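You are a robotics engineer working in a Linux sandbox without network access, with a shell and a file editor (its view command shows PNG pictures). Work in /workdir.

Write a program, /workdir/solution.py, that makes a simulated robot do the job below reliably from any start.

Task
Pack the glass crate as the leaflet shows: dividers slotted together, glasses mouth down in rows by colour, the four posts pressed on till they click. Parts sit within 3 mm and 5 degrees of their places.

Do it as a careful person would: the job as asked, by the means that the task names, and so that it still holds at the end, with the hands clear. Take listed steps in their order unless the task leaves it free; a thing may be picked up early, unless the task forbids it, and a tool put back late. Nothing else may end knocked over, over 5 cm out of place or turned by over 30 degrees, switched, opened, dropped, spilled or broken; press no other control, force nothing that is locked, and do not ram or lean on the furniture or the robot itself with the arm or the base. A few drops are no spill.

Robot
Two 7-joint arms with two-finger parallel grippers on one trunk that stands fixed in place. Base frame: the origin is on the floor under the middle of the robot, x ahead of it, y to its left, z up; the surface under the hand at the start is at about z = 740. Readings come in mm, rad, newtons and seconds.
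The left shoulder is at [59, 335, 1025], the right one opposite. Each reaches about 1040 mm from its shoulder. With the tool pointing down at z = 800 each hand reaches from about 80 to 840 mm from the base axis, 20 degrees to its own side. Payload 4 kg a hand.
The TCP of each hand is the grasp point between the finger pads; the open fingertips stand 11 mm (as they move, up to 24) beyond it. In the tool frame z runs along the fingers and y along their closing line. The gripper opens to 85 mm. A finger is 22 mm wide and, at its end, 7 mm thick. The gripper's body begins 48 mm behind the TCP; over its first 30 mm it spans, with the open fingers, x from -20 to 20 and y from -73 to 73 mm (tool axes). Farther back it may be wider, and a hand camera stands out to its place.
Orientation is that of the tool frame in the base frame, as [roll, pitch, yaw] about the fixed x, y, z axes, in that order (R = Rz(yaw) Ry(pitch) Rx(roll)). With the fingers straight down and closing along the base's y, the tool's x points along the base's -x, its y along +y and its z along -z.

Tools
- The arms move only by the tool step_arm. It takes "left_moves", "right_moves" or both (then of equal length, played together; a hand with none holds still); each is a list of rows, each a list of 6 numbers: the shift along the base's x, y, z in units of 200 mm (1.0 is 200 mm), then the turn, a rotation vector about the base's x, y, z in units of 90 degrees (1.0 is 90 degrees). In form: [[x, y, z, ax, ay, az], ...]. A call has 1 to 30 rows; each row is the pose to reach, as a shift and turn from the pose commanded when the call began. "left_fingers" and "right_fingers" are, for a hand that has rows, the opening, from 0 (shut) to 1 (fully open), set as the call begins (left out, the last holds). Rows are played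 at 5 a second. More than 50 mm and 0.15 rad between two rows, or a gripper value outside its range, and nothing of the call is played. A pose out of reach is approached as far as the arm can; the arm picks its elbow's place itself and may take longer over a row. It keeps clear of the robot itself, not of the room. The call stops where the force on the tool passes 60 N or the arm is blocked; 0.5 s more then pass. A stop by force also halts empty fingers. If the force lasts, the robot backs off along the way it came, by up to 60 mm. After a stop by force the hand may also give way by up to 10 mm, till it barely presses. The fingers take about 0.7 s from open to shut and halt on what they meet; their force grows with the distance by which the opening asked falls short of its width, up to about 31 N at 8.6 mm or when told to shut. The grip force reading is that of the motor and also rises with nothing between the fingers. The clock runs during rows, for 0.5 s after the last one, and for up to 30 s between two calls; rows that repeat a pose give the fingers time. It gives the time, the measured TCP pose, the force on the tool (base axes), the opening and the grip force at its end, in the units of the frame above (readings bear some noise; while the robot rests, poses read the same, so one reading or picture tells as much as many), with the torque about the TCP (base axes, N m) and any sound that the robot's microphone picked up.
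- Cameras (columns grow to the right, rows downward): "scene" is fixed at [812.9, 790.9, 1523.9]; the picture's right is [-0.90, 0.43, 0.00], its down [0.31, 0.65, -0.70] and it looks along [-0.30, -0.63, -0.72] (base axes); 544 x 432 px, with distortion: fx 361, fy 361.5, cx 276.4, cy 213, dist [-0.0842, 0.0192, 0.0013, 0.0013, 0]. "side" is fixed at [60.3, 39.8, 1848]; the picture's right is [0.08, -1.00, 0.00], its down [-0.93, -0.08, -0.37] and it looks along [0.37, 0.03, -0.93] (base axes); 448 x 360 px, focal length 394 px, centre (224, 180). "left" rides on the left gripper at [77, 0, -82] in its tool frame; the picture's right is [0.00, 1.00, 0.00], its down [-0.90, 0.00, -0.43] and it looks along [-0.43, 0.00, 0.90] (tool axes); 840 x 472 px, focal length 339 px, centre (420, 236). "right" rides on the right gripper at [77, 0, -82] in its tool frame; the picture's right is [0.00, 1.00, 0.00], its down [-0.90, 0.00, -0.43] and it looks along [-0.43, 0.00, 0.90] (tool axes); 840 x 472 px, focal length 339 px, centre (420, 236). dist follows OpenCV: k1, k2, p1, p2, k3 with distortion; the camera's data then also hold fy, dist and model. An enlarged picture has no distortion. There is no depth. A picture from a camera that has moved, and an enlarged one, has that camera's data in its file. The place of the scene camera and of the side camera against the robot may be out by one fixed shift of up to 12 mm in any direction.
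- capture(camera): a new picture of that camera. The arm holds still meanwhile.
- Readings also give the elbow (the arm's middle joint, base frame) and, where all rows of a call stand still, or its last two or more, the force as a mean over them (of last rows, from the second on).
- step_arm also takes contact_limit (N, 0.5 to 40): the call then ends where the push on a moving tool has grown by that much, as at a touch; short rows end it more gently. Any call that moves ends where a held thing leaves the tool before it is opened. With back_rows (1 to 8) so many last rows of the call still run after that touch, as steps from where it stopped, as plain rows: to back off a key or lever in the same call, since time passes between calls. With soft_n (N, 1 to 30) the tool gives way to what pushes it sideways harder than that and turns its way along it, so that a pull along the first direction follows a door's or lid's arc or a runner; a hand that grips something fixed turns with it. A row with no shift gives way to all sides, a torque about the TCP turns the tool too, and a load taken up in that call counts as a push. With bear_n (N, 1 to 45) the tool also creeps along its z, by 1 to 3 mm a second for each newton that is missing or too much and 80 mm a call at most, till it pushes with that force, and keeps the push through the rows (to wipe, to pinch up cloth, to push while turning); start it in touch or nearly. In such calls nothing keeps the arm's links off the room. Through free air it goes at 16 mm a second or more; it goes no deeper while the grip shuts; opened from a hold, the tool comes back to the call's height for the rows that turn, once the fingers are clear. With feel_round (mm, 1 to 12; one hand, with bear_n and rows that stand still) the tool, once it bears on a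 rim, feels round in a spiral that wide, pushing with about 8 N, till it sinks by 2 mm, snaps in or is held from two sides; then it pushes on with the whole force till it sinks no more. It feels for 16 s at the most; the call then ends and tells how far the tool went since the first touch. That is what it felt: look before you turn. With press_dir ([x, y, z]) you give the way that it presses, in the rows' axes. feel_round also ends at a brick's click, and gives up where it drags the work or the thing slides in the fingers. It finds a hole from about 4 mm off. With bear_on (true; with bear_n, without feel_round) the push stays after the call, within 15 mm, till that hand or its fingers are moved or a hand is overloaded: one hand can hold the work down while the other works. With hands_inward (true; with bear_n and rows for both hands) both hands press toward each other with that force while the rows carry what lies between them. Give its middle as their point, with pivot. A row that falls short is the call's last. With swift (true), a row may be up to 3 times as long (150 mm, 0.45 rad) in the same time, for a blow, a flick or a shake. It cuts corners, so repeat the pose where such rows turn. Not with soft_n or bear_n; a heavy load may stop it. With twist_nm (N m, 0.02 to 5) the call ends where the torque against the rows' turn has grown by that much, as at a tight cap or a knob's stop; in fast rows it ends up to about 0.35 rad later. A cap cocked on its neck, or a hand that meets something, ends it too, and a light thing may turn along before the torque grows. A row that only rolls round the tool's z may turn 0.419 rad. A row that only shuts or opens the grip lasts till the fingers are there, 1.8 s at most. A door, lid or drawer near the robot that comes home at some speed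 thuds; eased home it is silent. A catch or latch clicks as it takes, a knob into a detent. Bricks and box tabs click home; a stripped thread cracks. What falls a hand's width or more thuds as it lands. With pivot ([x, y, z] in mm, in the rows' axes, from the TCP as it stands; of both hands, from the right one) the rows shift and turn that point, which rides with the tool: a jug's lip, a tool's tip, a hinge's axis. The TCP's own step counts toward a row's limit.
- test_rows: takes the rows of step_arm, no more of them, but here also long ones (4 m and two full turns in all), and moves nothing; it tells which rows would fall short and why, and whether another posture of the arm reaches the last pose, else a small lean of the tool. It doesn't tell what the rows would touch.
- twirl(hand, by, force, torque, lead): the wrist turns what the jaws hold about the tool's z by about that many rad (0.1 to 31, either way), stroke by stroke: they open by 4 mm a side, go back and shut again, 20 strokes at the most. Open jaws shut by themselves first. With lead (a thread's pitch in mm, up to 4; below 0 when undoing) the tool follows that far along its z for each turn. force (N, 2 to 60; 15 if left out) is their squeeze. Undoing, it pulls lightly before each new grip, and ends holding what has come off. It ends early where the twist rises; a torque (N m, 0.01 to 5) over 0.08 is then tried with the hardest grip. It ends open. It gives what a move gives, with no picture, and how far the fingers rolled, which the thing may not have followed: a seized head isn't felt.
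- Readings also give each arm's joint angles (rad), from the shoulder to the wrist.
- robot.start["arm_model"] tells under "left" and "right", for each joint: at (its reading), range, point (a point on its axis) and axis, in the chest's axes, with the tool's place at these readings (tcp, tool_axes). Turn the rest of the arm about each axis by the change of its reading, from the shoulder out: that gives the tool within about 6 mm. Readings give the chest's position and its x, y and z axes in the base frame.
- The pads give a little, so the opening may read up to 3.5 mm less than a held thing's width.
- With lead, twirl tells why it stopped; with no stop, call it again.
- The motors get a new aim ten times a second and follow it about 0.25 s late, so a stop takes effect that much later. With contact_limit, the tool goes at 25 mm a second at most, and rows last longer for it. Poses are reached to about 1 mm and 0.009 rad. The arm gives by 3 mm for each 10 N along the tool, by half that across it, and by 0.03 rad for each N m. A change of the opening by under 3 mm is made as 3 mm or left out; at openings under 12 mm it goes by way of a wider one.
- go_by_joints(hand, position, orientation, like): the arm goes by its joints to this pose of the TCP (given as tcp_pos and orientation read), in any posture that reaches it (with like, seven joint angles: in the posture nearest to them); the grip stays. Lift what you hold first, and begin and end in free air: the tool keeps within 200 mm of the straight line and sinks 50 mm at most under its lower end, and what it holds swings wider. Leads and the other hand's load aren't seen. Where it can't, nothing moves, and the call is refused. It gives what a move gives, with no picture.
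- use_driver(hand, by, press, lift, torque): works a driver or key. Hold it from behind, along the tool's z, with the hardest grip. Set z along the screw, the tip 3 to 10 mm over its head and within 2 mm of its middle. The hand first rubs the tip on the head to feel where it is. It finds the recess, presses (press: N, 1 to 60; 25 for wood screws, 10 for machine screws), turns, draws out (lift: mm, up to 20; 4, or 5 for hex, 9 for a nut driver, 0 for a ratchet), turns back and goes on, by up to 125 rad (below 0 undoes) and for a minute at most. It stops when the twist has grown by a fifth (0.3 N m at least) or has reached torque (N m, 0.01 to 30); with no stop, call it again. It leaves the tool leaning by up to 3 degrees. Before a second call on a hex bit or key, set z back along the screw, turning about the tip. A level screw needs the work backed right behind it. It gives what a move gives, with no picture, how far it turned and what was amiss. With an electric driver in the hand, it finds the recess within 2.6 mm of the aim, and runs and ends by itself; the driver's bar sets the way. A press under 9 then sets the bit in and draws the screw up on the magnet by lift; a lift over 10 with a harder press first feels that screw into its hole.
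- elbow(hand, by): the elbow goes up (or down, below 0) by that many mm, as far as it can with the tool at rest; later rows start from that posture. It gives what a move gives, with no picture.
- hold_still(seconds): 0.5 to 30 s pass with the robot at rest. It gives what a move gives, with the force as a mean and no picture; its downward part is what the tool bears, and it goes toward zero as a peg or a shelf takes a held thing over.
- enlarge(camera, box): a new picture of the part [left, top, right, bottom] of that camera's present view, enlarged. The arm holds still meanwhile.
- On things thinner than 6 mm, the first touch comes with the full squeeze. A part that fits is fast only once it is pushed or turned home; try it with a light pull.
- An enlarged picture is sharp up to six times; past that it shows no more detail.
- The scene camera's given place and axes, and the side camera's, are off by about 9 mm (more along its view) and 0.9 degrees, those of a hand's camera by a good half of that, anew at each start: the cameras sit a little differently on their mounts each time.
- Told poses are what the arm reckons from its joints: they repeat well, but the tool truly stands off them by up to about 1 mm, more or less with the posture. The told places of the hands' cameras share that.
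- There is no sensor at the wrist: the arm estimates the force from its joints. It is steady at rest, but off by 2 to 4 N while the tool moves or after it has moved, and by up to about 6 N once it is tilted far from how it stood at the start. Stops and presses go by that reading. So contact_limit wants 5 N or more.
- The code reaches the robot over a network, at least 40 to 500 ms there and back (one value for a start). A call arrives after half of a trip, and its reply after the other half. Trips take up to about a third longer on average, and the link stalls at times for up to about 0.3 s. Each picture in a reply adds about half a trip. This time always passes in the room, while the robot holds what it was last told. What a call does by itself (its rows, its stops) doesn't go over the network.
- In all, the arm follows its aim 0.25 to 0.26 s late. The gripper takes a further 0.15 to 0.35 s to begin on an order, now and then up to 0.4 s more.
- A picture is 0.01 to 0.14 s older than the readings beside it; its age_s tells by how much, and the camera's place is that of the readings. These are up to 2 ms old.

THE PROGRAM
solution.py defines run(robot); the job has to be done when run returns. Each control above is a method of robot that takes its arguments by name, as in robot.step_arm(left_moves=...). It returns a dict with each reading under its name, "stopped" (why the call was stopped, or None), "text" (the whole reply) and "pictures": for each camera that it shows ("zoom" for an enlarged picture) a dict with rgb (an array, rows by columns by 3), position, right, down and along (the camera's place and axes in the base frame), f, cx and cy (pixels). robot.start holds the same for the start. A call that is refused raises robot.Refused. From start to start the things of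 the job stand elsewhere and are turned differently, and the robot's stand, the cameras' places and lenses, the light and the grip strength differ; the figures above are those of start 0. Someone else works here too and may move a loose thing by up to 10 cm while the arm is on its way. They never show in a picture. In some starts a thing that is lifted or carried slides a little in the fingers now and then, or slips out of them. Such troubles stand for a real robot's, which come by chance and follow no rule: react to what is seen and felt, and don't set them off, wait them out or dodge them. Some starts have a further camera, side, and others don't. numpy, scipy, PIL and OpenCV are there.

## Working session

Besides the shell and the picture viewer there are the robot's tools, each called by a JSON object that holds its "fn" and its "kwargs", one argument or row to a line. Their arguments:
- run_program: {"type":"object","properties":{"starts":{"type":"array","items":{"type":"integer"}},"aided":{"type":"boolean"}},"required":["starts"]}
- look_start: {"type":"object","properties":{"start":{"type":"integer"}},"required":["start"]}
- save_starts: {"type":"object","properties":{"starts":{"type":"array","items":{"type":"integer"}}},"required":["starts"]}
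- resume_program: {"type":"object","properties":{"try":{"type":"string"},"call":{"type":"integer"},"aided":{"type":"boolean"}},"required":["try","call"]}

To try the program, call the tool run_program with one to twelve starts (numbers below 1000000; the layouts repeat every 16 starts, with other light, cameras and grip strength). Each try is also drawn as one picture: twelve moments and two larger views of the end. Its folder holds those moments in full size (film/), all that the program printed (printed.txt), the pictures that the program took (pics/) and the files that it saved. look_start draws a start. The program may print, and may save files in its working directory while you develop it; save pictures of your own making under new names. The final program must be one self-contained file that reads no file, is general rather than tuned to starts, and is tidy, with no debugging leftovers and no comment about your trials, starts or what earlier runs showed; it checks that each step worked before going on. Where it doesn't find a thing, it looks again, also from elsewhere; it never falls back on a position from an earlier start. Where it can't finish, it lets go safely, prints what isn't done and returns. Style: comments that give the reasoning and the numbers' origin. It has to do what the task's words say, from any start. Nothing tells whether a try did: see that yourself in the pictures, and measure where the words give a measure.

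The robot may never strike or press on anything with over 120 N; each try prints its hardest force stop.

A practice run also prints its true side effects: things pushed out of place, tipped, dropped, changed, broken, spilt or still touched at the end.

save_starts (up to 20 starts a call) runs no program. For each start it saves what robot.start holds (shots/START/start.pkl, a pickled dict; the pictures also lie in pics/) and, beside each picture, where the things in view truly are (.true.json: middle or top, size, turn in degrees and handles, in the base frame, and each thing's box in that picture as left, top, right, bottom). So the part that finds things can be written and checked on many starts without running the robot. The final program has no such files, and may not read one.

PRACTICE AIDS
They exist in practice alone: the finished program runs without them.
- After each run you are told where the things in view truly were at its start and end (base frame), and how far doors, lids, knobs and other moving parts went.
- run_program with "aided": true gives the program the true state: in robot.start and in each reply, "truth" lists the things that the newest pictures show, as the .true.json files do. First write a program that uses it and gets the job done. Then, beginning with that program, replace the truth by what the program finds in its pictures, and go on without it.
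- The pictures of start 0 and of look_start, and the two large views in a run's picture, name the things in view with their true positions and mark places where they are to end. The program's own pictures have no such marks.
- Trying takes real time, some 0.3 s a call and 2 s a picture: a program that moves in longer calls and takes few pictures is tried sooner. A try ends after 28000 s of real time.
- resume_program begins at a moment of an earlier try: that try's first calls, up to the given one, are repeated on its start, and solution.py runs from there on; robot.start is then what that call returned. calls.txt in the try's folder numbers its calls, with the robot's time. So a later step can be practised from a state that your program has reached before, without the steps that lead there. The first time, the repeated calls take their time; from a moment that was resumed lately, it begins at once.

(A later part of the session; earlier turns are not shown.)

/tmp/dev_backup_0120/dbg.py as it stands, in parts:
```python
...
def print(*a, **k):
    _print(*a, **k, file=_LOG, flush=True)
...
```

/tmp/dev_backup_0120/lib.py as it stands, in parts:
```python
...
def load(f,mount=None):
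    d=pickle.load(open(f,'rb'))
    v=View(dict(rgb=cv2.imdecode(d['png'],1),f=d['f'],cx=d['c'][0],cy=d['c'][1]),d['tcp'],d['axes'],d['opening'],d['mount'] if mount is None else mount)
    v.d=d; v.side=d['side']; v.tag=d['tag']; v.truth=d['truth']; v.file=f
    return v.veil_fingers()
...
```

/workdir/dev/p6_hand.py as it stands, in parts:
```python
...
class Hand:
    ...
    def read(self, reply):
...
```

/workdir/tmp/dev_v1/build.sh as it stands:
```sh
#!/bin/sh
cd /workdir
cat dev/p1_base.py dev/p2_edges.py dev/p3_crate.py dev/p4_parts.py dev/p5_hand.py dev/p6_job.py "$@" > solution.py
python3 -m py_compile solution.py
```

```bash
cd /workdir; python3 - <<'E'
import glob,re
import numpy as np
rows=[]
for f in sorted(glob.glob('runs/0*/log.txt')):
    if int(f[5:8])<11: continue
    L=open(f).read().split('\n')
    for i,l in enumerate(L):
        if l.startswith('   touched'):
            s=[]
            j=i
            # back
            pre=[x.strip() for x in L[max(0,i-6):i] if x.strip().startswith(('held','peg','place'))]
            snap_before='snap' in L[i-1]
            while not L[j].startswith('   lowered') and j<i+10:
                x=L[j].strip()
                if x.startswith(('touched','pressed','felt')):
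                    m=re.match(r'(\w+)(?: round)? (\S+) (.*)',x); s.append('%s %.1f'%(m[1][0],float(m[2])))
                elif 'snap' in x: s.append('SNAP')
                j+=1
            top=[x.strip() for x in L[j:j+4] if 'pressed top' in x or 'check' in x or 'snap' in x]
            t=float(l.split()[1])
            rows.append((t,f[5:-8],s,snap_before,L[j].strip(),top,pre))
print(len(rows))
print(np.histogram([r[0] for r in rows],bins=np.arange(-6,18,1)))
for r in rows:
    if r[0]>2.5 or not (r[3] or 'SNAP' in r[2]): print(r[1],r[2],r[3],r[4][8:],r[5],'|',[p[:48] for p in r[6]])
E
grep -h "unwinding" runs/01[1-7]*/log.txt | python3 -c "
import sys,re
n=0;k=0
for l in sys.stdin:
    q=eval(l[l.index('['):]);n+=1
    if q[5]<0.3 or abs(q[4])>1.5: k+=1;print(l.strip())
print(n,k)" | tail -50
```

```text
101
(array([ 1,  1,  1,  0,  3, 11, 27, 20,  2,  1,  2,  2, 10,  4,  1,  1,  1,
        1,  0,  0,  0,  0,  0]), array([-6, -5, -4, -3, -2, -1,  0,  1,  2,  3,  4,  5,  6,  7,  8,  9, 10,
       11, 12, 13, 14, 15, 16, 17]))
011_start19 ['t 8.9', 'SNAP', 'f 1.1'] False [-0.41  1.24  1.07] [-2.1  0.6  1.4] True ['check [ 0.75 -0.52 -0.02] 0.4 deg 0.92'] | ['place yaw 90 cost 0.20', 'held [0.19 0.25 0.26] tilt -0.0 0.63 w 21.6', 'peg [-0.   -0.19  0.  ] 0.85']
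011_start19 ['t 9.2', 'SNAP', 'f 1.7'] False [-1.14  0.98  1.68] [-2.4  0.8  3.2] True ['check [ 0.93 -0.19  0.12] 0.2 deg 1.0'] | ['place yaw 135 cost 0.08', 'held [-0.89  0.27  0.01] tilt 0.7 0.67 w 21.6', 'peg [-0.12 -0.27  0.  ] 0.92']
011_start21 ['t 6.7', 'f 0.7', 'SNAP', 'p -0.5'] False [-8.29  1.94 -0.45] [-4.1  1.4  3.1] True ['check [ 0.13 -0.57  0.  ] 0.1 deg 1.0'] | ['place yaw 185 cost 0.20', 'held [-0.07  0.1  -0.57] tilt -0.8 0.56 w 21.4', 'peg [0.35 0.13 0.  ] 0.86']
011_start26 ['t 5.5', 'SNAP', 'p -1.6'] False [ 1.15  0.42 -1.63] [1.2 0.3 1.3] True ['check [ 0.23  0.08 -0.16] 0.2 deg 1.0'] | ['place yaw 36 cost 0.42', 'held [-1.38 -0.04  1.81] tilt 0.2 0.7 w 22.0', 'peg [0.01 0.03 0.  ] 0.9']
011_start26 ['t 3.4', 'p 3.3', 'SNAP', 'p -3.3'] False [ 0.53  0.34 -3.34] [-5.9  2.2 13.3] True ['check [ 0.15  0.12 -0.03] 0.1 deg 1.0'] | ['place yaw 230 cost 0.29', 'held [-1.63 -0.05  1.01] tilt -1.1 0.67 w 21.6', 'peg [-0.03  0.05  0.  ] 0.94']
012_start38 ['t 7.7', 'SNAP', 'p 3.9'] False [0.13 0.26 3.88] [-0.2  0.9 -5.2] True ['check [-0.13 -0.27 -0.14] 0.2 deg 1.0'] | ['place yaw 162 cost 0.11', 'held [-0.73 -0.2   0.41] tilt -0.9 0.7 w 21.6', 'peg [0.74 0.39 0.  ] 0.9']
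012_start38 ['t -6.0', 'p -10.7', 'p -10.9'] False [  1.17  -1.43 -10.89] [-5.5  5.3 19.5] False [] | ['place yaw 132 cost 0.38', 'held [-10.02  -0.13   8.62] tilt 2.8 0.83 w 21.6', 'peg [ 0.45 -0.15  0.  ] 0.9']
012_start38 ['t -4.5', 'p -6.3', 'p -10.0'] False [ 3.92 -4.3  -9.99] [-4.4  5.4 28.1] False [] | ['place yaw 131 cost 0.01', 'held [-0.2  -0.05  0.87] tilt 1.2 0.87 w 21.6', 'peg [ 0.02 -0.88  0.  ] 0.89']
012_start41 ['t 6.6', 'p 6.1', 'SNAP', 'f -0.9'] False [-1.12  0.44 -0.92] [-1.8  2.   0.7] True ['check [-0.06 -0.52 -0.09] 0.1 deg 1.0'] | ['place yaw 148 cost 0.01', 'held [-0.67 -0.31  0.97] tilt -0.3 0.74 w 21.6', 'peg [-0.5   0.19  0.  ] 0.92']
012_start43 ['t 6.3', 'p 0.3', 'SNAP', 'p -1.0'] False [ 0.13 -0.38 -1.04] [-6.8  4.2 35. ] True ['check [-0.42 -0.12  0.02] 0.1 deg 1.0'] | ['place yaw 85 cost 0.39', 'held [-0.12  0.3   0.93] tilt -0.3 0.59 w 21.6', 'peg [0.53 1.17 0.  ] 0.78']
014_start1 ['t 0.6', 'p 0.6', 'p 0.6'] False [ 0.56 -0.22  0.59] [-1.7  0.7  0.2] ['[left 982] heard: snap', 'pressed top [ -0.    -0.3  -19.08] [-1.5  0.8 -0.7]'] | ['place yaw 180 cost 0.19', 'held [-0.44  0.04  0.15] tilt 0.3 0.76 w 21.9', 'peg [-0.45  0.67  0.  ] 0.94']
015_start11 ['t 7.3', 'p 6.1', 'SNAP', 'f -0.9'] False [-1.96  2.02 -0.94] [ 2.5 -3.  -1.9] [] | ['peg [-0.67  0.5   0.  ] 0.87']
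015_start6 ['t 7.1', 'SNAP', 'p -0.1'] False [ 0.29  0.41 -0.14] [ 0.1 -0.7  0.2] [] | ['place yaw 72 cost 0.22', 'held [-0.82  0.09  0.74] tilt -0.6 0.85 w 21.7', 'peg [-1.27 -0.66  0.  ] 0.83']
015_start7 ['t 11.1', 'p 5.3', 'f 4.3', 'SNAP', 'p 1.3'] False [4.44 0.79 1.28] [-0.5  3.2 22.5] [] | ['place yaw 520 cost 0.02', 'held [ 1.35  0.1  -1.7 ] tilt -2.0 0.67 w 21.4', 'peg [-0.86  0.41  0.  ] 0.93']
016_start4 ['t 6.5', 'p 6.4', 'SNAP', 'f -0.8'] False [-0.73  0.42 -0.79] [ 0.1  0.5 -0.9] [] | ['place yaw 139 cost 0.02', 'held [-0.63 -0.4   0.99] tilt -0.4 0.8 w 21.9', 'peg [-1.86  1.62  0.  ] 0.95']
017_start44 ['t 5.9', 'SNAP', 'p -1.0'] False [-0.1  -0.02 -1.03] [-4.6  2.2 15.4] [] | ['place yaw 78 cost 0.77', 'held [-0.85  0.16  0.72] tilt -0.6 0.84 w 21.6', 'peg [0.12 0.23 0.  ] 0.97']
017_start44 ['t 4.2', 'SNAP', 'p -3.0'] False [-0.41 -0.56 -2.98] [-1.8  3.7 16. ] [] | ['place yaw 48 cost 1.07', 'held [-1.56  0.27  2.54] tilt -2.2 0.89 w 21.6', 'peg [-1.39  0.76  0.  ] 0.88']
017_start45 ['t 10.2', 'p 10.1', 'SNAP', 'f -1.2'] False [ 1.31  0.64 -1.19] [ 2.2 -0.1 -1.9] [] | ['place yaw 225 cost 0.66', 'held [1.25 0.07 2.09] tilt 3.7 0.71 w 21.7', 'peg [-0.23 -1.29  0.  ] 0.95']
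017_start46 ['t 6.3', 'p 0.5', 'SNAP', 'p -1.2'] False [ 0.16 -0.23 -1.22] [-6.3  9.6 31.8] [] | ['place yaw 109 cost 1.27', 'held [ 0.11  0.03 -0.31] tilt 0.0 0.84 w 21.6', 'peg [ 0.17 -1.42  0.  ] 0.81']
017_start47 ['t 6.5', 'SNAP', 'p -0.4'] False [ 0.34  0.34 -0.44] [ 0.8 -1.1 16.9] [] | ['place yaw 47 cost 2.78', 'held [-0.03 -0.15  0.22] tilt -0.0 0.81 w 21.5', 'peg [-0.22 -0.11  0.  ] 0.97']
017_start47 ['t 6.6', 'p 5.6', 'f 0.3', 'SNAP', 'p -1.4'] False [ 1.89  4.83 -1.43] [-9.5  8.2 30.3] [] | ['place yaw 92 cost 0.93', 'held [-0.58 -0.18  0.23] tilt -0.5 0.85 w 21.5', 'peg [ 0.68 -0.38  0.  ] 0.91']
017_start48 ['t 4.4', 'p -2.2', 'SNAP', 'p -3.4'] False [ 1.12  0.34 -3.44] [-2.   3.8 28.6] [] | ['place yaw 227 cost 0.42', 'held [-1.82 -0.11  2.78] tilt -2.1 0.88 w 21.6', 'peg [0.97 0.82 0.  ] 0.94']
017_start51 ['t 7.1', 'p 1.5', 'SNAP', 'p -0.1'] False [ 0.37  0.12 -0.14] [-8.1  4.8 30.6] [] | ['place yaw 76 cost 0.44', 'held [-0.23  0.15  0.54] tilt 0.1 0.81 w 21.6', 'peg [ 0.8  -0.45  0.  ] 0.85']
017_start51 ['t 6.3', 'p 0.6', 'SNAP', 'p -0.7'] False [ 0.44 -0.4  -0.74] [-11.7   6.9  25.7] [] | ['place yaw 211 cost 0.56', 'held [ 0.02  0.06 -0.38] tilt -0.1 0.78 w 21.6', 'peg [-0.21 -0.4   0.  ] 0.98']
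017_start52 ['t 6.8', 'p 4.7', 'p 2.2'] False [ 1.49 -1.5   2.19] [-0.1  2.6 21.1] ['pressed top [  0.66  -2.69 -16.67] [-4.3  3.8 30.9]', 'check [ 1.14 -3.39  0.05] 0.0 deg 0.73'] | ['place yaw 138 cost 0.02', 'held [-1.13 -0.    1.41] tilt -0.4 0.77 w 21.6', 'peg [-0.12 -1.4   0.  ] 0.82']
017_start52 ['t 6.9', 'p 1.0', 'SNAP', 'p -6.8'] False [ 0.46  0.4  -6.82] [-9.2  3.1 23. ] [] | ['place yaw 228 cost 0.41', 'held [-0.44  0.01 -0.12] tilt -0.1 0.82 w 21.6', 'peg [ 0.75 -0.29  0.  ] 0.91']
unwinding left [-0.283, 1.107, -1.524, 2.149, -2.0, -1.986, 3.058]
unwinding left [1.607, 0.527, 0.12, 2.147, -2.025, -0.894, 0.614]
unwinding left [1.836, 0.586, 0.59, 2.145, -1.213, -0.298, 0.438]
unwinding left [-0.468, 1.176, -1.808, 2.002, -2.021, -1.607, 2.155]
unwinding right [1.351, 0.508, 0.929, 2.196, -0.033, 0.147, -0.702]
unwinding right [0.752, 0.257, 0.44, 2.424, -0.312, -0.113, 0.07]
unwinding right [0.958, 0.316, 0.386, 2.323, 0.129, -0.079, -0.314]
unwinding right [1.478, 0.284, 1.079, 2.529, 0.192, -0.094, -0.606]
unwinding right [-0.087, 0.552, -0.305, 1.885, 0.002, 0.129, 0.271]
unwinding right [0.963, 0.445, 0.564, 2.135, 0.077, 0.051, -0.489]
unwinding right [0.279, 0.38, -0.19, 2.189, -0.281, -0.03, 0.396]
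unwinding right [-0.087, 0.979, -1.248, 1.812, -0.077, 0.063, 2.688]
unwinding right [0.756, 0.335, 0.518, 2.309, 0.695, -0.086, -0.906]
unwinding right [1.21, 0.377, 1.162, 2.47, 0.065, 0.005, -0.696]
unwinding left [-0.349, 1.435, -1.435, 1.95, -0.155, 0.017, 1.55]
unwinding right [0.698, 0.473, 0.476, 2.054, 0.037, 0.084, -0.408]
unwinding right [0.33, 0.274, 0.298, 2.388, 0.267, -0.124, -0.353]
unwinding right [0.072, 0.944, -0.681, 1.953, 1.216, -0.798, 1.356]
unwinding right [1.319, 1.386, 1.937, 1.246, 1.639, -1.969, -3.061]
unwinding right [0.347, 0.705, -0.29, 1.943, 1.244, -0.913, 1.121]
unwinding right [1.407, 0.663, 0.703, 1.47, 2.697, -1.169, -2.115]
unwinding right [0.162, 0.581, -0.061, 1.784, 0.035, 0.166, 0.024]
unwinding right [1.503, 0.773, -0.215, 1.63, 1.672, 1.227, -0.281]
unwinding right [0.757, 0.522, 0.339, 1.925, 0.244, 0.154, -0.586]
unwinding right [-0.583, 0.288, -0.925, 2.529, -1.045, -0.372, 0.96]
unwinding right [0.784, 0.407, 0.415, 2.162, 0.019, 0.014, -0.311]
unwinding right [1.333, 0.389, 1.021, 2.4, 0.182, 0.007, -0.773]
unwinding right [-0.005, 0.354, -0.581, 2.332, -0.436, -0.096, 0.716]
unwinding right [-0.691, 0.578, -1.278, 2.423, 1.702, 0.901, -2.087]
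unwinding left [-0.026, 0.883, -0.627, 1.997, -1.78, 0.85, 1.874]
unwinding right [0.609, 0.433, 0.33, 2.094, 0.15, 0.045, -0.394]
unwinding left [1.408, 0.681, 1.012, 1.888, -3.04, -0.346, -3.014]
unwinding left [-0.41, 0.225, -0.321, 1.354, -3.053, -1.539, -3.063]
unwinding left [-0.401, 0.23, -0.311, 1.349, -3.06, -1.543, -3.056]
unwinding left [-0.403, 0.394, -0.269, 1.428, -3.053, -1.508, -3.067]
unwinding left [-0.4, 0.389, -0.26, 1.431, -3.058, -1.504, -3.061]
unwinding left [-0.394, 0.394, -0.257, 1.426, -3.056, -1.51, -3.065]
unwinding left [-0.394, 0.393, -0.257, 1.429, -3.056, -1.504, -3.061]
unwinding left [-0.394, 0.393, -0.255, 1.426, -3.058, -1.51, -3.065]
unwinding left [-0.911, 0.548, -0.745, 2.173, -1.206, 0.155, -1.115]
56 40
```

```bash
cd /workdir; sed -n 1,200p dev/p1_base.py; grep -n "def sits_in" -A14 dev/*.py
```

```text
"""Packs the glass crate: dividers, glasses by colour, stacking posts.

Lengths are in mm, angles in degrees, forces in N, and places in the base frame
unless a comment says otherwise.
"""
import contextlib
import itertools

import cv2
import numpy as np
from scipy.ndimage import uniform_filter
from scipy.spatial.transform import Rotation

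# ---------------------------------------------------------------------------
# The robot (from its data sheet, and from pictures of one hand by the other)
# ---------------------------------------------------------------------------
TABLE = 740.0
FULLY_OPEN = 85.0
SHOULDER = {"left": np.array([59.0, 335.0, 1025.0]), "right": np.array([59.0, -335.0, 1025.0])}
WRIST_BACK = 310.0          # wrist joint to TCP, by the arm's model
CAMERA_PLACE = np.array([77.0, 0.0, -81.0])                       # tool frame
CAMERA_AXES = np.array([[0.0, 1.0, 0.0], [-0.9024, 0.0, -0.431], [-0.431, 0.0, 0.9024]])
UP = np.array([0.0, 0.0, 1.0])


class Setback(Exception):
    """A step didn't work; it may be tried again."""


def turn_z(angle):
    c, s = np.cos(np.radians(angle)), np.sin(np.radians(angle))
    return np.array([[c, -s, 0.0], [s, c, 0.0], [0.0, 0.0, 1.0]])


def turn_y(angle):
    c, s = np.cos(np.radians(angle)), np.sin(np.radians(angle))
    return np.array([[c, 0.0, s], [0.0, 1.0, 0.0], [-s, 0.0, c]])


def turned_by(vector):
    return Rotation.from_rotvec(vector, degrees=True).as_matrix()


def heading(angle):
    """The level unit vector at this angle from the base's x."""
    return turn_z(angle)[:, 0]


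def bearing(vector):
    return np.degrees(np.arctan2(vector[1], vector[0]))


def wrapped(angle, period=360.0):
    return (angle + period / 2) % period - period / 2


def unit(vectors):
    return vectors / np.maximum(np.linalg.norm(vectors, axis=-1, keepdims=True), 1e-9)


def angle_between(a, b):
    return float(np.degrees(np.arccos(np.clip(unit(a) @ unit(b), -1, 1))))


def cheapest(options):
    """The choice with the lowest cost, of pairs (cost, choice)."""
    return min(options, key=lambda option: option[0])[1]


def apart(a, b):
    """The level distance between two places."""
    return float(np.hypot(a[0] - b[0], a[1] - b[1]))


def tool_axes(yaw, tilt=0.0):
    """The tool pointing down, its camera looking toward `yaw`. A tilt above 0 swings the
    fingers toward that side about their closing line, which puts the camera low."""
    return turn_z(yaw) @ turn_y(-tilt) @ np.diag([-1.0, 1.0, -1.0])


def fingertip(opening):
    """How far the tips stand beyond the TCP: 11 mm open and 24 mm shut, on a 57 mm link."""
    return 24.2 - 57.0 + np.sqrt(57.0 ** 2 - (opening / 2 - 5.5) ** 2)


dev/p7_grasps.py:178:def sits_in(part, place):
dev/p7_grasps.py-179-    """Whether a part is in this place. A glass has 5 mm of play toward the corners of its cell."""
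dev/p7_grasps.py-180-    aligned = part.kind != "divider" or abs(part.axes[:, 0] @ place.axes[:, 0]) > 0.997
dev/p7_grasps.py-181-    return (part.name == place.name and aligned and apart(part.middle, place.middle) < 6
dev/p7_grasps.py-182-            and abs(part.middle[2] - place.middle[2]) < 3 and angle_between(part.axes[:, 2], place.axes[:, 2]) < 4)
dev/p7_grasps.py-183-
dev/p7_grasps.py-184-
```

```bash
cd /workdir; cat dev/dbg.py; cat dev/show.py; grep -n "POST\|PEG" dev/p3_crate.py dev/p4_parts.py | head -30; awk '$1>625 && $1<675' runs/017_start52/joints.txt | cut -c1-60,120-200
```

```text
# ===== development only =====
import pickle as _pk, sys as _sys
np.set_printoptions(precision=2, suppress=True, linewidth=200)
_N = [0]
_TR = {}
def _dump(hand, view, truth, tag):
    _pk.dump(dict(png=cv2.imencode('.png', view.rgb)[1], f=view.focus, c=view.middle, tcp=view.tcp, axes=view.axes, opening=view.opening,
                  side=hand.side, mount=hand.mount.copy(), truth=truth, tag=tag, time=hand.reply['time_s'], yaw=hand.yaw, lean=hand.lean, held=hand.held and dict(vars(hand.held))), open('w%03d_%s.pkl' % (_N[0], tag), 'wb'))
    view.number = _N[0]
    _N[0] += 1
def _look(self):
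    r = self.robot.capture(camera=self.side)
    view = View(r['pictures'][self.side], self.tcp, self.axes, self.opening, self.mount).veil_fingers()
    f = _sys._getframe(1)
    while f.f_code.co_name in ('look_from', '<listcomp>', 'look_at', 'more_views'): f = f.f_back
    if r.get('truth'): _TR['now'] = r['truth']
    _dump(self, view, r.get('truth'), f.f_code.co_name)
    return view
Hand.look = _look
_LOG = open('log.txt', 'w')
_print = print
def print(*a, **k):
    _print(*a, **k, file=_LOG, flush=True)
_read = Hand.read
_JL = open('joints.txt', 'w')
def _read2(self, reply):
    t = reply.get('text', '')
    lines = [l for l in t.splitlines() if not l.startswith(('left_', 'right_', 'chest', 'time_s', 'left joints', 'right joints'))]
    lines = [l.replace('the force on the tool changed by as much as was asked; the commanded pose now lies on the row\'s line, as far along as the tool got', 'touch') for l in lines]
    lines = [l for l in lines if not l.endswith('touch')]
    if lines and reply is not self.robot.start:
        print('      [%s %.0f] %s' % (self.side, reply['time_s'], ' / '.join(lines)[:300]))
    try:
        return _read(self, reply)
    finally:
        _print(reply['time_s'], self.side, self.tcp, 'yaw %.0f' % self.yaw, np.array(reply[self.side + '_joint angles']), np.array(reply[self.side + '_elbow']), self.force, self.opening, file=_JL, flush=True)
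Hand.read = _read2
# show.py run t0 t1 [name] : lists pictures between two times, with truth of things named so
import sys,glob,pickle
r,t0,t1=sys.argv[1],float(sys.argv[2]),float(sys.argv[3]); name=sys.argv[4] if sys.argv[4:] else None
for f in sorted(glob.glob(r+'/w*.pkl')):
    d=pickle.load(open(f,'rb'))
    if t0<=d['time']<=t1: print(f.split('/')[-1],d['side'][0],d['time'],d['tcp'].round(),*[(t['centre'],t['yaw'],t['tilt']) for t in d['truth'] or [] if name and name in t['name']])
dev/p3_crate.py:8:BOSS_AT, BOSS_RADIUS, BOSS_TOP, PEG_TOP = 105.8, 12.0, 46.4, 57.0
dev/p3_crate.py:17:             arc(corner + PEG_TOP * UP, 3.3, np.arange(0, 360, 60))]
dev/p3_crate.py:88:                          arc(PEG_TOP * UP, 3.3, np.arange(0, 360, 20))])
dev/p4_parts.py:13:POST_RADIUS, POST_BODY, PIN_RADIUS, POST_HEIGHT = 11.0, 33.0, 4.9, 41.0
dev/p4_parts.py:60:    body = cone_outline(eye, (0.0, POST_RADIUS), (POST_BODY, POST_RADIUS), 12)
dev/p4_parts.py:61:    pin = cone_outline(eye, (POST_BODY, PIN_RADIUS), (POST_HEIGHT - 1.0, PIN_RADIUS), 6)
dev/p4_parts.py:62:    for edges, radius, low, high in ((pin, POST_RADIUS, 0.0, POST_BODY), (body, PIN_RADIUS, POST_BODY, POST_HEIGHT)):
dev/p4_parts.py:72:    return np.concatenate([post_shape(eye), arc(POST_BODY * UP, POST_RADIUS, bearing(eye) + np.arange(-100, 101, 8)),
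dev/p4_parts.py:73:                           arc(POST_HEIGHT * UP, PIN_RADIUS - 1.0, np.arange(0, 360, 30))])
dev/p4_parts.py:120:        return self.at(UP * {"divider": DIVIDER_HEIGHT, "glass": GLASS_HEIGHT, "post": POST_BODY}[self.kind] / 2)
dev/p4_parts.py:137:            rings = [(h, POST_RADIUS) for h in (0, 8, 16, 24, 32)] + [(0, 5), (41, PIN_RADIUS)]
dev/p4_parts.py:328:    along = np.linspace(POST_RADIUS - 2, POST_BODY - POST_RADIUS + 2, 5)[:, None] * UP
dev/p4_parts.py:352:    points = plan_points(centre, 0.0, span, 2.0, TRAY + POST_RADIUS - 2)
dev/p4_parts.py:361:        poses += [Part("post", "red", middle + POST_RADIUS * UP - POST_BODY / 2 * heading(a), lying_axes(a))
625.5 left [450.7 418.9 805.9] yaw 166 [-0.42  0.6  -0.28  1.3] 21.6
627.3 left [451.1 418.5 900.5] yaw 166 [-0.51  0.43 -0.39  1.9] 21.6
631.3 left [391.1 -20.2 899.2] yaw 138 [ 0.48  0.62 -0.52  1 21.6
633.1 left [391.5 -20.2 856.9] yaw 139 [ 0.5   0.67 -0.49  1.2] 21.6
635.0 left [402.5 -31.  857.4] yaw 139 [ 0.51  0.7  -0.49  1.4] 21.6
636.2 left [402.4 -31.  857.5] yaw 138 [ 0.51  0.69 -0.49  1.7] 21.6
637.6 left [402.2 -30.9 841.2] yaw 138 [ 0.52  0.72 -0.47  1 21.6
639.0 left [403.1 -31.6 842.5] yaw 138 [ 0.52  0.72 -0.47  1.2] 21.6
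640.2 left [402.4 -31.5 841.4] yaw 139 [ 0.52  0.72 -0.47  1.4] 21.6
642.9 left [402.7 -31.5 832.5] yaw 139 [ 0.53  0.74 -0.46  1 21.6
646.8 left [404.  -33.1 830.4] yaw 138 [ 0.53  0.74 -0.46  1. ] 21.6
650.4 left [404.  -33.  827.9] yaw 138 [ 0.53  0.74 -0.45  1.1] 21.6
652.2 left [403.8 -32.9 827.9] yaw 138 [ 0.54  0.74 -0.45  1.3] 30.4
653.8 left [402.5 -32.  861.7] yaw 138 [ 0.52  0.69 -0.47  1. ] 30.4
654.8 left [401.8 -31.4 900. ] yaw 138 [ 0.51  0.64 -0.5   1.1] 30.4
656.3 left [402.7 -30.2 900.1] yaw 134 [ 0.49  0.65 -0.52  1.8] 0.0
657.7 left [401.7 -29.3 870.3] yaw 133 [ 0.5   0.68 -0.5   1. ] 0.0
659.1 left [402.3 -30.6 871.8] yaw 133 [ 0.5   0.68 -0.5   1.8] 0.0
660.3 left [401.6 -29.  871.9] yaw 133 [ 0.5   0.67 -0.5   1 0.0
664.0 left [401.2 -29.6 855.8] yaw 133 [ 0.5   0.7  -0.49  1.1] 0.0
668.4 left [402.7 -32.4 854.6] yaw 133 [ 0.51  0.7  -0.48  1.9] 0.0
670.0 left [401.6 -29.1 867.7] yaw 133 [ 0.5   0.68 -0.49  1.3] 0.0
671.0 left [401.7 -28.8 900. ] yaw 133 [ 0.49  0.64 -0.51  1.6] 0.0
674.2 left [430.3 319.4 900. ] yaw 157 [-0.01  0.83 -0.3   1 32.1
```

```bash
cd /workdir; python3 - <<'E'
import glob,pickle
for f in sorted(glob.glob('runs/017_start52/w*.pkl'))[-16:]:
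    d=pickle.load(open(f,'rb'))
    if isinstance(d,dict):
        print(f[-24:],list(d.keys())[:12])
    else: print(f,type(d),len(d))
E
```

```text
start52/w057_inspect.pkl ['png', 'f', 'c', 'tcp', 'axes', 'opening', 'side', 'mount', 'truth', 'tag', 'time', 'yaw']
_start52/w058_survey.pkl ['png', 'f', 'c', 'tcp', 'axes', 'opening', 'side', 'mount', 'truth', 'tag', 'time', 'yaw']
_start52/w059_survey.pkl ['png', 'f', 'c', 'tcp', 'axes', 'opening', 'side', 'mount', 'truth', 'tag', 'time', 'yaw']
_start52/w060_survey.pkl ['png', 'f', 'c', 'tcp', 'axes', 'opening', 'side', 'mount', 'truth', 'tag', 'time', 'yaw']
17_start52/w061_take.pkl ['png', 'f', 'c', 'tcp', 'axes', 'opening', 'side', 'mount', 'truth', 'tag', 'time', 'yaw']
52/w062_look_in_hand.pkl ['png', 'f', 'c', 'tcp', 'axes', 'opening', 'side', 'mount', 'truth', 'tag', 'time', 'yaw']
7_start52/w063_check.pkl ['png', 'f', 'c', 'tcp', 'axes', 'opening', 'side', 'mount', 'truth', 'tag', 'time', 'yaw']
17_start52/w064_take.pkl ['png', 'f', 'c', 'tcp', 'axes', 'opening', 'side', 'mount', 'truth', 'tag', 'time', 'yaw']
52/w065_look_in_hand.pkl ['png', 'f', 'c', 'tcp', 'axes', 'opening', 'side', 'mount', 'truth', 'tag', 'time', 'yaw']
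17_start52/w066_take.pkl ['png', 'f', 'c', 'tcp', 'axes', 'opening', 'side', 'mount', 'truth', 'tag', 'time', 'yaw']
52/w067_look_in_hand.pkl ['png', 'f', 'c', 'tcp', 'axes', 'opening', 'side', 'mount', 'truth', 'tag', 'time', 'yaw']
17_start52/w068_take.pkl ['png', 'f', 'c', 'tcp', 'axes', 'opening', 'side', 'mount', 'truth', 'tag', 'time', 'yaw']
17_start52/w069_take.pkl ['png', 'f', 'c', 'tcp', 'axes', 'opening', 'side', 'mount', 'truth', 'tag', 'time', 'yaw']
52/w070_look_in_hand.pkl ['png', 'f', 'c', 'tcp', 'axes', 'opening', 'side', 'mount', 'truth', 'tag', 'time', 'yaw']
start52/w071_inspect.pkl ['png', 'f', 'c', 'tcp', 'axes', 'opening', 'side', 'mount', 'truth', 'tag', 'time', 'yaw']
start52/w072_inspect.pkl ['png', 'f', 'c', 'tcp', 'axes', 'opening', 'side', 'mount', 'truth', 'tag', 'time', 'yaw']
```

```bash
cd /workdir; python3 - <<'E'
import glob,pickle
for f in sorted(glob.glob('runs/017_start52/w*.pkl'))[-12:]:
    d=pickle.load(open(f,'rb'))
    print(f[-22:],d['time'],[(t['name'],t['centre'],t['yaw'],t['tilt']) for t in d['truth'] if 'post' in t['name'] and t['centre'][2]>790 or 'crate' in t['name']])
print(d['truth'][0])
E
awk '$1>625 && $1<675' runs/017_start52/joints.txt | sed 's/\[[^]]*\] \[[^]]*\] \(\[[^]]*\] [0-9.]*\)$/\1/'; cat runs/017_start52/printed.txt | head -20; cat tmp/a.py
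```

```text
_start52/w061_take.pkl 616.8 [('glass crate', [501.0, 82.0, 768.0], 4.0, 0)]
/w062_look_in_hand.pkl 633.1 [('glass crate', [501.0, 82.0, 768.0], 4.0, 0), ('stacking post', [392.0, -20.0, 839.0], -124.0, 0)]
start52/w063_check.pkl 671.0 [('glass crate', [501.0, 81.0, 768.0], 4.0, 0), ('stacking post', [404.0, -33.0, 811.0], -123.0, 9)]
_start52/w064_take.pkl 676.0 [('glass crate', [501.0, 81.0, 768.0], 4.0, 0), ('stacking post', [404.0, -33.0, 811.0], -123.0, 9)]
/w065_look_in_hand.pkl 692.5 [('glass crate', [501.0, 81.0, 768.0], 4.0, 0), ('stacking post', [404.0, -33.0, 811.0], -123.0, 9)]
_start52/w066_take.pkl 716.1 [('glass crate', [501.0, 81.0, 768.0], 4.0, 0), ('stacking post', [402.0, -31.0, 809.0], -125.0, 0)]
/w067_look_in_hand.pkl 733.9 [('glass crate', [501.0, 81.0, 768.0], 4.0, 0), ('stacking post', [627.0, -2.0, 840.0], -124.0, 1), ('stacking post', [402.0, -31.0, 809.0], -125.0, 0)]
_start52/w068_take.pkl 759.6 [('glass crate', [501.0, 81.0, 768.0], 4.0, 0), ('stacking post', [614.0, -18.0, 808.0], -122.0, 0), ('stacking post', [402.0, -31.0, 809.0], -125.0, 0)]
_start52/w069_take.pkl 793.4 [('glass crate', [501.0, 81.0, 768.0], 4.0, 0), ('stacking post', [614.0, -18.0, 808.0], -122.0, 0), ('stacking post', [402.0, -31.0, 809.0], -125.0, 0)]
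/w070_look_in_hand.pkl 811.0 [('glass crate', [501.0, 81.0, 768.0], 4.0, 0), ('stacking post', [614.0, -18.0, 808.0], -122.0, 0), ('stacking post', [402.0, -31.0, 809.0], -125.0, 0)]
art52/w071_inspect.pkl 838.4 [('glass crate', [501.0, 81.0, 768.0], 4.0, 0), ('stacking post', [614.0, -18.0, 808.0], -122.0, 0), ('stacking post', [402.0, -31.0, 809.0], -125.0, 0)]
art52/w072_inspect.pkl 844.0 [('glass crate', [501.0, 81.0, 768.0], 4.0, 0), ('stacking post', [614.0, -18.0, 808.0], -122.0, 0), ('stacking post', [402.0, -31.0, 809.0], -125.0, 0)]
{'name': 'glass crate', 'centre': [501.0, 81.0, 768.0], 'size': [236.0, 236.0, 57.0], 'yaw': 4.0, 'tilt': 0, 'foot_top_z': [740.0, 797.0]}
625.5 left [450.7 418.9 805.9] yaw 166 [-0.5  0.5 -0.3] 21.6
627.3 left [451.1 418.5 900.5] yaw 166 [ 1.3 -0.6 -0.9] 21.6
631.3 left [391.1 -20.2 899.2] yaw 138 [-0.4  0.1  1. ] 21.6
633.1 left [391.5 -20.2 856.9] yaw 139 [ 0.  -0.4  1.2] 21.6
635.0 left [402.5 -31.  857.4] yaw 139 [-1.2  1.   0.4] 21.6
636.2 left [402.4 -31.  857.5] yaw 138 [ 0.1 -0.7  0.7] 21.6
637.6 left [402.2 -30.9 841.2] yaw 138 [-0.2 -0.4 -0.3] 21.6
639.0 left [403.1 -31.6 842.5] yaw 138 [-1.4 -0.3 -1.2] 21.6
640.2 left [402.4 -31.5 841.4] yaw 139 [-1.   0.5  0.4] 21.6
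642.9 left [402.7 -31.5 832.5] yaw 139 [-0.6  0.1  0.2] 21.6
646.8 left [404.  -33.1 830.4] yaw 138 [ 0.5 -1.9  0. ] 21.6
650.4 left [404.  -33.  827.9] yaw 138 [-0.1  2.6 21.1] 21.6
652.2 left [403.8 -32.9 827.9] yaw 138 [ 0.5 -0.3  1.3] 30.4
653.8 left [402.5 -32.  861.7] yaw 138 [-0.2  0.1  0. ] 30.4
654.8 left [401.8 -31.4 900. ] yaw 138 [-0.8  0.2  0.1] 30.4
656.3 left [402.7 -30.2 900.1] yaw 134 [-0.1 -0.3  0.8] 0.0
657.7 left [401.7 -29.3 870.3] yaw 133 [ 0.6 -1.   0. ] 0.0
659.1 left [402.3 -30.6 871.8] yaw 133 [-0.5  0.5  0.8] 0.0
660.3 left [401.6 -29.  871.9] yaw 133 [1.  0.4 0.5] 0.0
664.0 left [401.2 -29.6 855.8] yaw 133 [-0.1  1.5  2.1] 0.0
668.4 left [402.7 -32.4 854.6] yaw 133 [-4.3  3.8 30.9] 0.0
670.0 left [401.6 -29.1 867.7] yaw 133 [ 0.  -0.8  0.3] 0.0
671.0 left [401.7 -28.8 900. ] yaw 133 [ 0.6 -0.6 -1.6] 0.0
674.2 left [430.3 319.4 900. ] yaw 157 [0.2 0.8 2.3] 32.1
exec(open('/workdir/dev/lib.py').read())
ims=[]
for f in sys.argv[1:]:
    v=load(f); ims.append(cv2.resize(v.rgb,None,fx=0.75,fy=0.75,interpolation=cv2.INTER_AREA))
sheet(ims,2,labels=[f[5:] for f in sys.argv[1:]])
```

```bash
cd /workdir; grep -n "go_by_joints" runs/017_start45/calls.txt | cut -c1-150; grep -n "wall" dev/p8_scene.py | head; ls dev; cat dev/exp7.py | head -60; python3 - <<'E'
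import pickle,numpy as np,glob
d=pickle.load(open(sorted(glob.glob('shots/*/start.pkl'))[0],'rb'))
m=d['arm_model']['left']
print(m if not isinstance(m,dict) else {k:v for k,v in m.items()})
E
```

```text
3:3 9.3 s go_by_joints
7:7 20.1 s go_by_joints
370:370 703.5 s go_by_joints
492:492 979.4 s go_by_joints
6:    (slots up) square to the labelled wall, the black ones across them, green glasses in the
23:WALL_FROM_CRATE = 660.0     # the room's wall stands at the table's right end, this far off or more
81:        """Whether any of it lies in the crate or over its walls."""
90:        walls = [placed(line((-106, y, z), (106, y, z), 36), turn_z(a), 0.0)[:, 0] for a in (0, 90, 180, 270)
95:        points = np.concatenate([in_crate(self.crate, np.concatenate(walls + [pegs])), self.tray.skin()] + clips
111:        self.right.wall = self.crate[1] - WALL_FROM_CRATE
123:        # A label measures 35 and more, a bare wall 1.
239:                    and not in_crate_wall(self.crate, part)):
base0.py
base1.py
build.sh
dbg.py
exp1.py
exp2.py
exp3.py
exp4.py
exp5.py
exp6.py
exp7.py
fing.py
geo1.py
geo2.py
handshape.py
lg.sh
lib.py
mkfall.py
mock.py
mont.py
p1_base.py
p2_edges.py
p3_crate.py
p4_parts.py
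p5_strays.py
p6_hand.py
p7_grasps.py
p8_scene.py
p9_job.py
room.py
show.py
slips.py
t_bundle.py
t_col.py
t_cr.py
t_elbow.py
t_ends.py
t_err.py
t_fall.py
t_find.py
t_fing.py
t_g.py
t_g2.py
t_lab.py
t_meas.py
t_meas2.py
t_mount.py
t_p2.py
t_p3.py
t_plan.py
t_stray.py
t_tray.py
vis0.py

# deliberate drops: (kind, n-th take of that kind) -> (tilt, swing)
_DROPS = {('divider', 0): (0, 45), ('divider', 2): (5, 70), ('divider', 5): (8, 30), ('glass', 0): (-35, 40), ('glass', 2): (30, 50), ('post', 0): (0, 30)}
_COUNT = {}
_take = Job.take
_rng = None
def _take2(self, hand, grasp):
    global _rng
    _rng = _rng or np.random.default_rng(int(self.crate[0] * 100))
    _take(self, hand, grasp)
    kind = grasp.part.kind
    n = _COUNT[kind] = _COUNT.get(kind, -1) + 1
    if (kind, n) in _DROPS and grasp.use == PACK and _sys._getframe(1).f_code.co_name == 'fetch':
        tilt, swing = _DROPS[kind, n]
        spot = hand.tcp + _rng.uniform(0, 0.45) * np.r_[self.crate[:2] - hand.tcp[:2], 0]
        if kind == 'glass': spot[0] = max(spot[0], self.crate[0] - 40)
        hand.go(spot, tool_axes(hand.yaw + _rng.uniform(-15, 15), tilt))
        part, hand.held = hand.held, None
        way = swing * heading(_rng.uniform(0, 360))
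        hand.play([(hand.tcp + s * way, hand.axes) for s in np.linspace(0.15, 1, 7)], 85)
        print('DROP', part.name, hand.tcp)
        raise Dropped(part, hand.tcp)
Job.take = _take2
_leaflet = leaflet
def _do(self):
    self.persist(self.prepare)
    for place in self.places[:7] + self.places[13:14]:
        try:
            self.persist(self.pack, place)
        except Setback as s:
            print('Giving up on', place.name, s)
            self.leave()
    self.persist(self.inspect, 9)
Job.do = _do
{'at': [-0.19356, 0.35395, -0.48066, 1.63049, 0.17279, 1.20009, 2.81661], 'range': [[-3.05433, 3.05433], [-2.19911, 2.19911], [-3.05433, 3.05433], [0.03491, 2.53073], [-3.05433, 3.05433], [-2.04204, 2.04204], [-3.05433, 3.05433]], 'point': [[60.0, 330.0, -128.4], [59.0, 335.3, 0.0], [129.3, 355.6, 197.3], [199.2, 363.5, 395.7], [381.7, 295.5, 321.1], [475.2, 263.8, 282.7], [475.1, 263.7, 115.2]], 'axis': [[0.0, 0.0, -1.0], [-0.1923, 0.9813, 0.0], [0.3401, 0.0667, 0.938], [0.255, 0.9536, -0.1602], [0.8832, -0.2972, -0.3627], [0.3189, 0.9478, 0.0], [-0.0005, 0.0002, -1.0]], 'slides': [False, False, False, False, False, False, False], 'tcp': [475.0, 263.7, -26.8], 'tool_axes': [[-1.0, -0.0004, 0.0005], [-0.0004, 1.0, 0.0002], [-0.0005, 0.0002, -1.0]]}
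```

```bash
cd /workdir; cat dev/p8_scene.py
```

```text
# ---------------------------------------------------------------------------
# What is known of the table, and looking for what isn't
# ---------------------------------------------------------------------------
def leaflet():
    """Each part at its place in the crate's frame, in the leaflet's order: the white dividers
    (slots up) square to the labelled wall, the black ones across them, green glasses in the
    row farthest from the label, then orange, then blue, and a post on each corner."""
    guides, cells = (-GUIDE_AT, GUIDE_AT), (-CELL_PITCH, 0.0, CELL_PITCH)
    return ([Part("divider", "white", (x, 0, FLOOR), turn_z(90)) for x in guides]
            + [Part("divider", "black", (0, y, FLOOR), np.eye(3)) for y in guides]
            + [Part("glass", colour, (x, y, FLOOR), np.eye(3))
               for colour, y in zip(("green", "orange", "blue"), cells[::-1]) for x in cells]
            + [Part("post", "red", corner, np.eye(3)) for corner in box_corners(*[(-BOSS_AT, BOSS_AT)] * 2, [BOSS_TOP])])


# Each hand's half of the table as (middle, half width), and the camera's (place, yaw, tilt)
# for pictures that show all of it from at least two sides.
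AREA = {"left": ((450.0, 350.0), 330.0), "right": ((570.0, -230.0), 380.0)}
SURVEYS = {
    "left": [((500, 130, 1080), 110, -5), ((580, 340, 1080), 180, 5), ((500, 560, 1080), 250, -5)],
    "right": [((520, -20, 1100), 255, -5), ((740, -250, 1120), 180, -20), ((560, -280, 1100), 180, 0),
              ((520, -420, 1100), 105, -5)]}
WALL_FROM_CRATE = 660.0     # the room's wall stands at the table's right end, this far off or more
SURE_SHARE = 0.55           # a glass that stands on its base passes for an upturned one with up to this
CRATE_SHARE = 0.62          # true fits have 0.7 and more, one that is off by the rim's groove under 0.6


def same_part(a, b):
    """Whether two finds would fill the same space."""
    if a.kind != b.kind:
        return False
    if a.kind == "divider":
        gap = np.abs((b.middle - a.middle) @ a.axes)
        return bool(np.all(gap < (DIVIDER_LENGTH / 2, 14, 20)) and abs(a.axes[:, 0] @ b.axes[:, 0]) > 0.97)
    return np.linalg.norm(a.middle - b.middle) < {"glass": 40, "post": 17}[a.kind]


def still_there(views, parts):
    """Those of these parts that the pictures show where they were."""
    fits = [part.fitted(near, (2, 2, 1, 1, 1, 2)) for part in parts for near in [showing(views, part.middle)] if len(near) > 1]
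    return [fit for fit in fits if fit.share > 0.6]


class Scene:
    """The hands, the crate, and each part as it was last seen."""

    def __init__(self, robot):
        self.hands = self.left, self.right = Hand(robot, "left"), Hand(robot, "right")
        self.crate = self.tray = None
        self.places = leaflet()
        self.packed = []        # of the places
        self.loose = []         # parts still to pack
        self.stands = []        # where glasses stood before they were taken
        self.holders = []       # dividers as they stood in their holders
        self.searched = set()   # the kinds whose loose parts are known, as nothing has gone wrong since
        self.trouble = None     # where something has just gone wrong
        self.mishaps = []       # pairs of a kind and such a place, the latest first
        self.veer = 0           # how the next pictures round a place are turned, to differ from the last

    def other(self, hand):
        return self.left if hand is self.right else self.right

    def hand_for(self, kind):
        return self.right if kind == "glass" else self.left

    def hand_near(self, place):
        return self.left if place[1] > self.crate[1] else self.right

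    def make_way(self, hand):
        """Gets the other arm out of this one's way, and this one into a good posture."""
        self.other(hand).park()
        if hand.wound_up:
            print('unwinding', hand.side, hand.joints)  #D
            hand.unwind()

    def in_place(self, place, crate=None):
        crate = self.crate if crate is None else crate
        return place.out_of(in_crate(crate, (0, 0, 0)), turn_z(crate[2]))

    def over_crate(self, part):
        """Whether any of it lies in the crate or over its walls."""
        points = (part.skin() - in_crate(self.crate, (0, 0, 0))) @ turn_z(self.crate[2])
        return np.abs(points[:, :2]).max(axis=1).min() < WALL_OUTER - 3

    def known_parts(self):
        return [self.in_place(place) for place in self.packed] + self.loose

    def obstacles(self, near, but=None):
        """Points of everything known that a hand at this place could touch."""
        walls = [placed(line((-106, y, z), (106, y, z), 36), turn_z(a), 0.0)[:, 0] for a in (0, 90, 180, 270)
                 for y, z in ((WALL_INNER, WALL_TOP), (WALL_OUTER, WALL_TOP), (WALL_OUTER, 20))]
        pegs = box_corners((-BOSS_AT, BOSS_AT), (-BOSS_AT, BOSS_AT), [PEG_TOP])
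        # Two clips, 12 mm high, keep a divider upright.
        clips = [d.at(box_corners((-76, -66, 66, 76), (-5, 5), (4, 12))) for d in self.holders]
        points = np.concatenate([in_crate(self.crate, np.concatenate(walls + [pegs])), self.tray.skin()] + clips
                                + [part.skin() for part in self.known_parts() if part is not but])
        return points[np.linalg.norm(points - near, axis=1) < 420]

    # ----- the crate -----
    def prepare(self):
        """Sets both hand cameras right, and finds the crate and its label."""
        views = []
        for hand in self.hands:
            view = hand.look()
            hand.unwind()
            hand.mount, share = mount_by_fingers([view, hand.look()])
            print(hand.side, 'mount', hand.mount, round(share, 2), hand.joints)  #D
            view.remount(hand.mount)
            views.append(view.veil_fingers())
        self.crate = self.find_crate(self.right, (500.0, 20.0), 260.0, views)
        self.right.wall = self.crate[1] - WALL_FROM_CRATE
        redness = {}
        for hand, sides in ((self.right, ((90, 200), (180, 70), (225, 70))), (self.left, ((270, 200), (0, 200), (135, 70)))):
            self.make_way(hand)
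            views = [hand.look_at(self.crate, 230, self.crate[2] + side, back) for side, back in sides]
            hand.mount, self.crate, share = mount_by_crate(views, hand.mount, self.crate)
            print(hand.side, 'mount', hand.mount, self.crate, round(share, 2))  #D
            if share < 0.6:
                raise Setback("the crate's edges don't fit its pictures")
            for view in views:
                view.remount(hand.mount)
                self.read_label(view, redness)
        # A label measures 35 and more, a bare wall 1.
        for turn in sorted((0, 90, 180, 270), key=lambda turn: turn in redness):
            if max(redness.values(), default=0) < 12:
                hand = self.left if turn == 180 else self.right
                self.make_way(hand)
                self.read_label(hand.look_at(self.crate, 190, self.crate[2] + turn + 90, 190), redness)
        print('labels', redness)  #D
        if max(redness.values(), default=0) < 12:
            raise Setback("the crate's label wasn't found")
        self.crate[2] += max(redness, key=redness.get)

    def read_label(self, view, redness):
        for turn in (0, 90, 180, 270):
            seen = label_redness(view, self.crate + [0, 0, turn, 0])
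            if seen is not None:
                redness[turn] = max(seen, redness.get(turn, 0))

    def views_round(self, hand, place, height=270.0):
        """Pictures of a place from three sides, each taken when it is asked for."""
        self.make_way(hand)
        obstacles = self.tray.skin() if self.tray else np.zeros((0, 3))
        for side in self.veer + np.array([0, -70, 70]):
            yield hand.look_at(place, height, hand.middle_yaw(np.r_[place[:2], TABLE]) + side, 110, obstacles)

    def find_crate(self, hand, centre, span, views=()):
        """Searches these pictures, and then new ones."""
        for view in itertools.chain(views, self.views_round(hand, centre, 330.0)):
            crate, share = fit_crate(view, search_crate(view, centre, span, TABLE))
            print('find_crate', crate, round(share, 2))  #D
            if share > CRATE_SHARE + 0.03:
                return crate
        raise Setback("the crate wasn't found")

    def crate_in(self, hand, view):
        """The crate as this picture shows it, with the picture's own errors."""
        crate, share = fit_crate(view, self.crate)
        print('   crate', crate - self.crate, round(share, 2))  #D
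        if share < CRATE_SHARE:
            self.crate_lost(hand)
        self.crate = np.r_[crate[:3], self.crate[3]]
        return crate

    def crate_lost(self, hand):
        """Finds the crate anew and ends the step. Taking it to have turned by less than 45
        degrees keeps its label's side."""
        crate = self.find_crate(hand, self.crate[:2], 140.0)
        self.crate = np.r_[crate[:2], self.crate[2] + wrapped(crate[2] - self.crate[2], 90), self.crate[3]]
        raise Setback("the crate wasn't seen where it had been")

    # ----- the parts -----
    def survey(self, hand, kind):
        """Pictures of this hand's half of the table. They also tell where the parts are that a
        search for another kind has to keep clear of."""
        self.make_way(hand)
        views = [hand.look_from(np.array(eye, float), tool_axes(yaw, tilt)) for eye, yaw, tilt in SURVEYS[hand.side]]
        for view in views:
            view.veil(in_crate(self.crate, box_corners((-116, 116), (-116, 116), (0, 50))))
            for place in self.packed:
                view.veil(self.in_place(place).skin())
        if hand is self.left:
            self.tray = Tray(views, *AREA["left"])
        resident = "post" if hand is self.left else "glass"
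        if resident != kind and resident not in self.searched:
            self.loose = [part for part in self.loose if part.kind != resident] + self.resting(resident, views, *AREA[hand.side])
        return views

    def outlook_on(self, spot):
        return list(self.views_round(self.hand_near(spot), spot)), spot[:2], 170.0

    def outlooks(self, kind):
        """Ever more sets of pictures to search, each with the middle and half width of what it shows."""
        hand = self.hand_for(kind)
        yield self.survey(hand, kind), *AREA[hand.side]
        yield list(self.views_round(hand, self.crate)), self.crate[:2], 220.0
        yield self.survey(self.other(hand), kind), *AREA[self.other(hand).side]
        self.veer = wrapped(self.veer + 27, 70)
        for spot in [spot for lost, spot in self.mishaps if lost == kind][:3]:
            yield self.outlook_on(spot)

    def resting(self, kind, views, centre, span):
        """Parts that rest as they are laid out, best first."""
        if kind == "glass":
            found = find_glasses(views, centre, span)
        elif kind == "post":
            found = find_posts(views, centre, span, self.tray.floor_at)
        else:
            found = find_dividers(views, self.tray.origin, 190, bearing(self.tray.axes[:, 1]) + np.arange(-4.0, 4.1), self.tray.floor_at)
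            self.holders = max(self.holders, found, key=len)
        return sorted(found, key=lambda part: -part.share)

    def fallen(self, kind, colours, views, centre, span):
        """Parts of these colours, however they lie, best first."""
        if kind == "divider":
            return [part for part in find_fallen_dividers(views, centre, span, self.crate) if part.colour in colours]
        found = []
        for colour in colours:
            # Neighbours of one colour would run together into one lump.
            unveiled = [view.clear.copy() for view in views]
            for view, part in itertools.product(views, self.known_parts()):
                if part.colour == colour:
                    view.veil(part.skin())
            found += find_fallen_round(views, centre, span, kind, colour)
            for view, clear in zip(views, unveiled):
                view.clear = clear
        return sorted(found, key=lambda part: -part.share)

    def missing(self, kind):
        """The colours of which fewer parts are known than the leaflet shows."""
        known = self.known_parts() + [hand.held for hand in self.hands if hand.held]
        return sorted({place.colour for place in self.places if place.kind == kind and
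                       sum(p.name == place.name for p in known) < sum(p.name == place.name for p in self.places)})

    def note(self, parts):
        """Takes in those of these finds that are new. One that fell into a place of its own is packed."""
        for part in parts:
            if (part.colour in self.missing(part.kind) and not any(same_part(known, part) for known in self.known_parts())
                    and not in_crate_wall(self.crate, part)):
                print('   found', part.name, part.middle.round(), 'lean %.0f' % part.lean, 'x' if part.kind == 'divider' else 'z', part.axes[:, 0 if part.kind == 'divider' else 2], round(part.share, 2))  #D
                filled = [place for place in self.places if part.kind != "post" and sits_in(part, self.in_place(place))]
                self.packed += filled
                self.loose += [] if filled else [part]

    def search(self, place):
        """Finds the loose parts of this place's kind, first where the last trouble was, and looks
        farther afield as long as one is missing. Doubtful finds only make up what is left."""
        kind, spot = place.kind, self.trouble
        former = [part for part in self.loose if part.kind == kind]
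        self.loose, self.trouble = [part for part in self.loose if part.kind != kind], None
        if spot is not None:
            self.mishaps.insert(0, (kind, spot))
            outlook = self.outlook_on(spot)
            self.note([part for part in self.resting(kind, *outlook) if part.share > SURE_SHARE])
            self.note(self.fallen(kind, [place.colour], *outlook))
        for outlook in self.outlooks(kind):
            found = self.resting(kind, *outlook)
            self.note([part for part in found if part.share > SURE_SHARE])
            print('outlook', kind, np.round(outlook[1]), len(found), 'missing', self.missing(kind))  #D
            if self.missing(kind):
                self.note(self.fallen(kind, self.missing(kind), *outlook) + still_there(outlook[0], former) + found)
            if not self.missing(kind):
                break
        self.searched.add(kind)
```

```bash
cd /workdir; sed -n '455,470p' runs/017_start45/calls.txt | cut -c1-200; cat dev/build.sh; cp -r dev /tmp/dev_backup_0240
```

```text
455 879.0 s step_arm
456 880.5 s step_arm
457 882.0 s step_arm
458 884.0 s step_arm
459 889.2 s step_arm
460 891.3 s step_arm
461 893.4 s step_arm
462 897.5 s step_arm
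463 898.6 s step_arm
464 900.7 s step_arm
465 902.4 s step_arm
466 903.5 s step_arm
467 905.5 s step_arm
468 908.2 s step_arm
469 909.7 s step_arm
470 912.2 s step_arm
#!/bin/sh
# build.sh dev [extra]: with debug lines; build.sh: final
cd /workdir
if [ "$1" = dev ]; then shift; cat dev/p[1-9]_*.py dev/dbg.py "$@" > solution.py
else cat dev/p[1-9]_*.py | grep -v '#D$' > solution.py; fi
python3 -m py_compile solution.py
```

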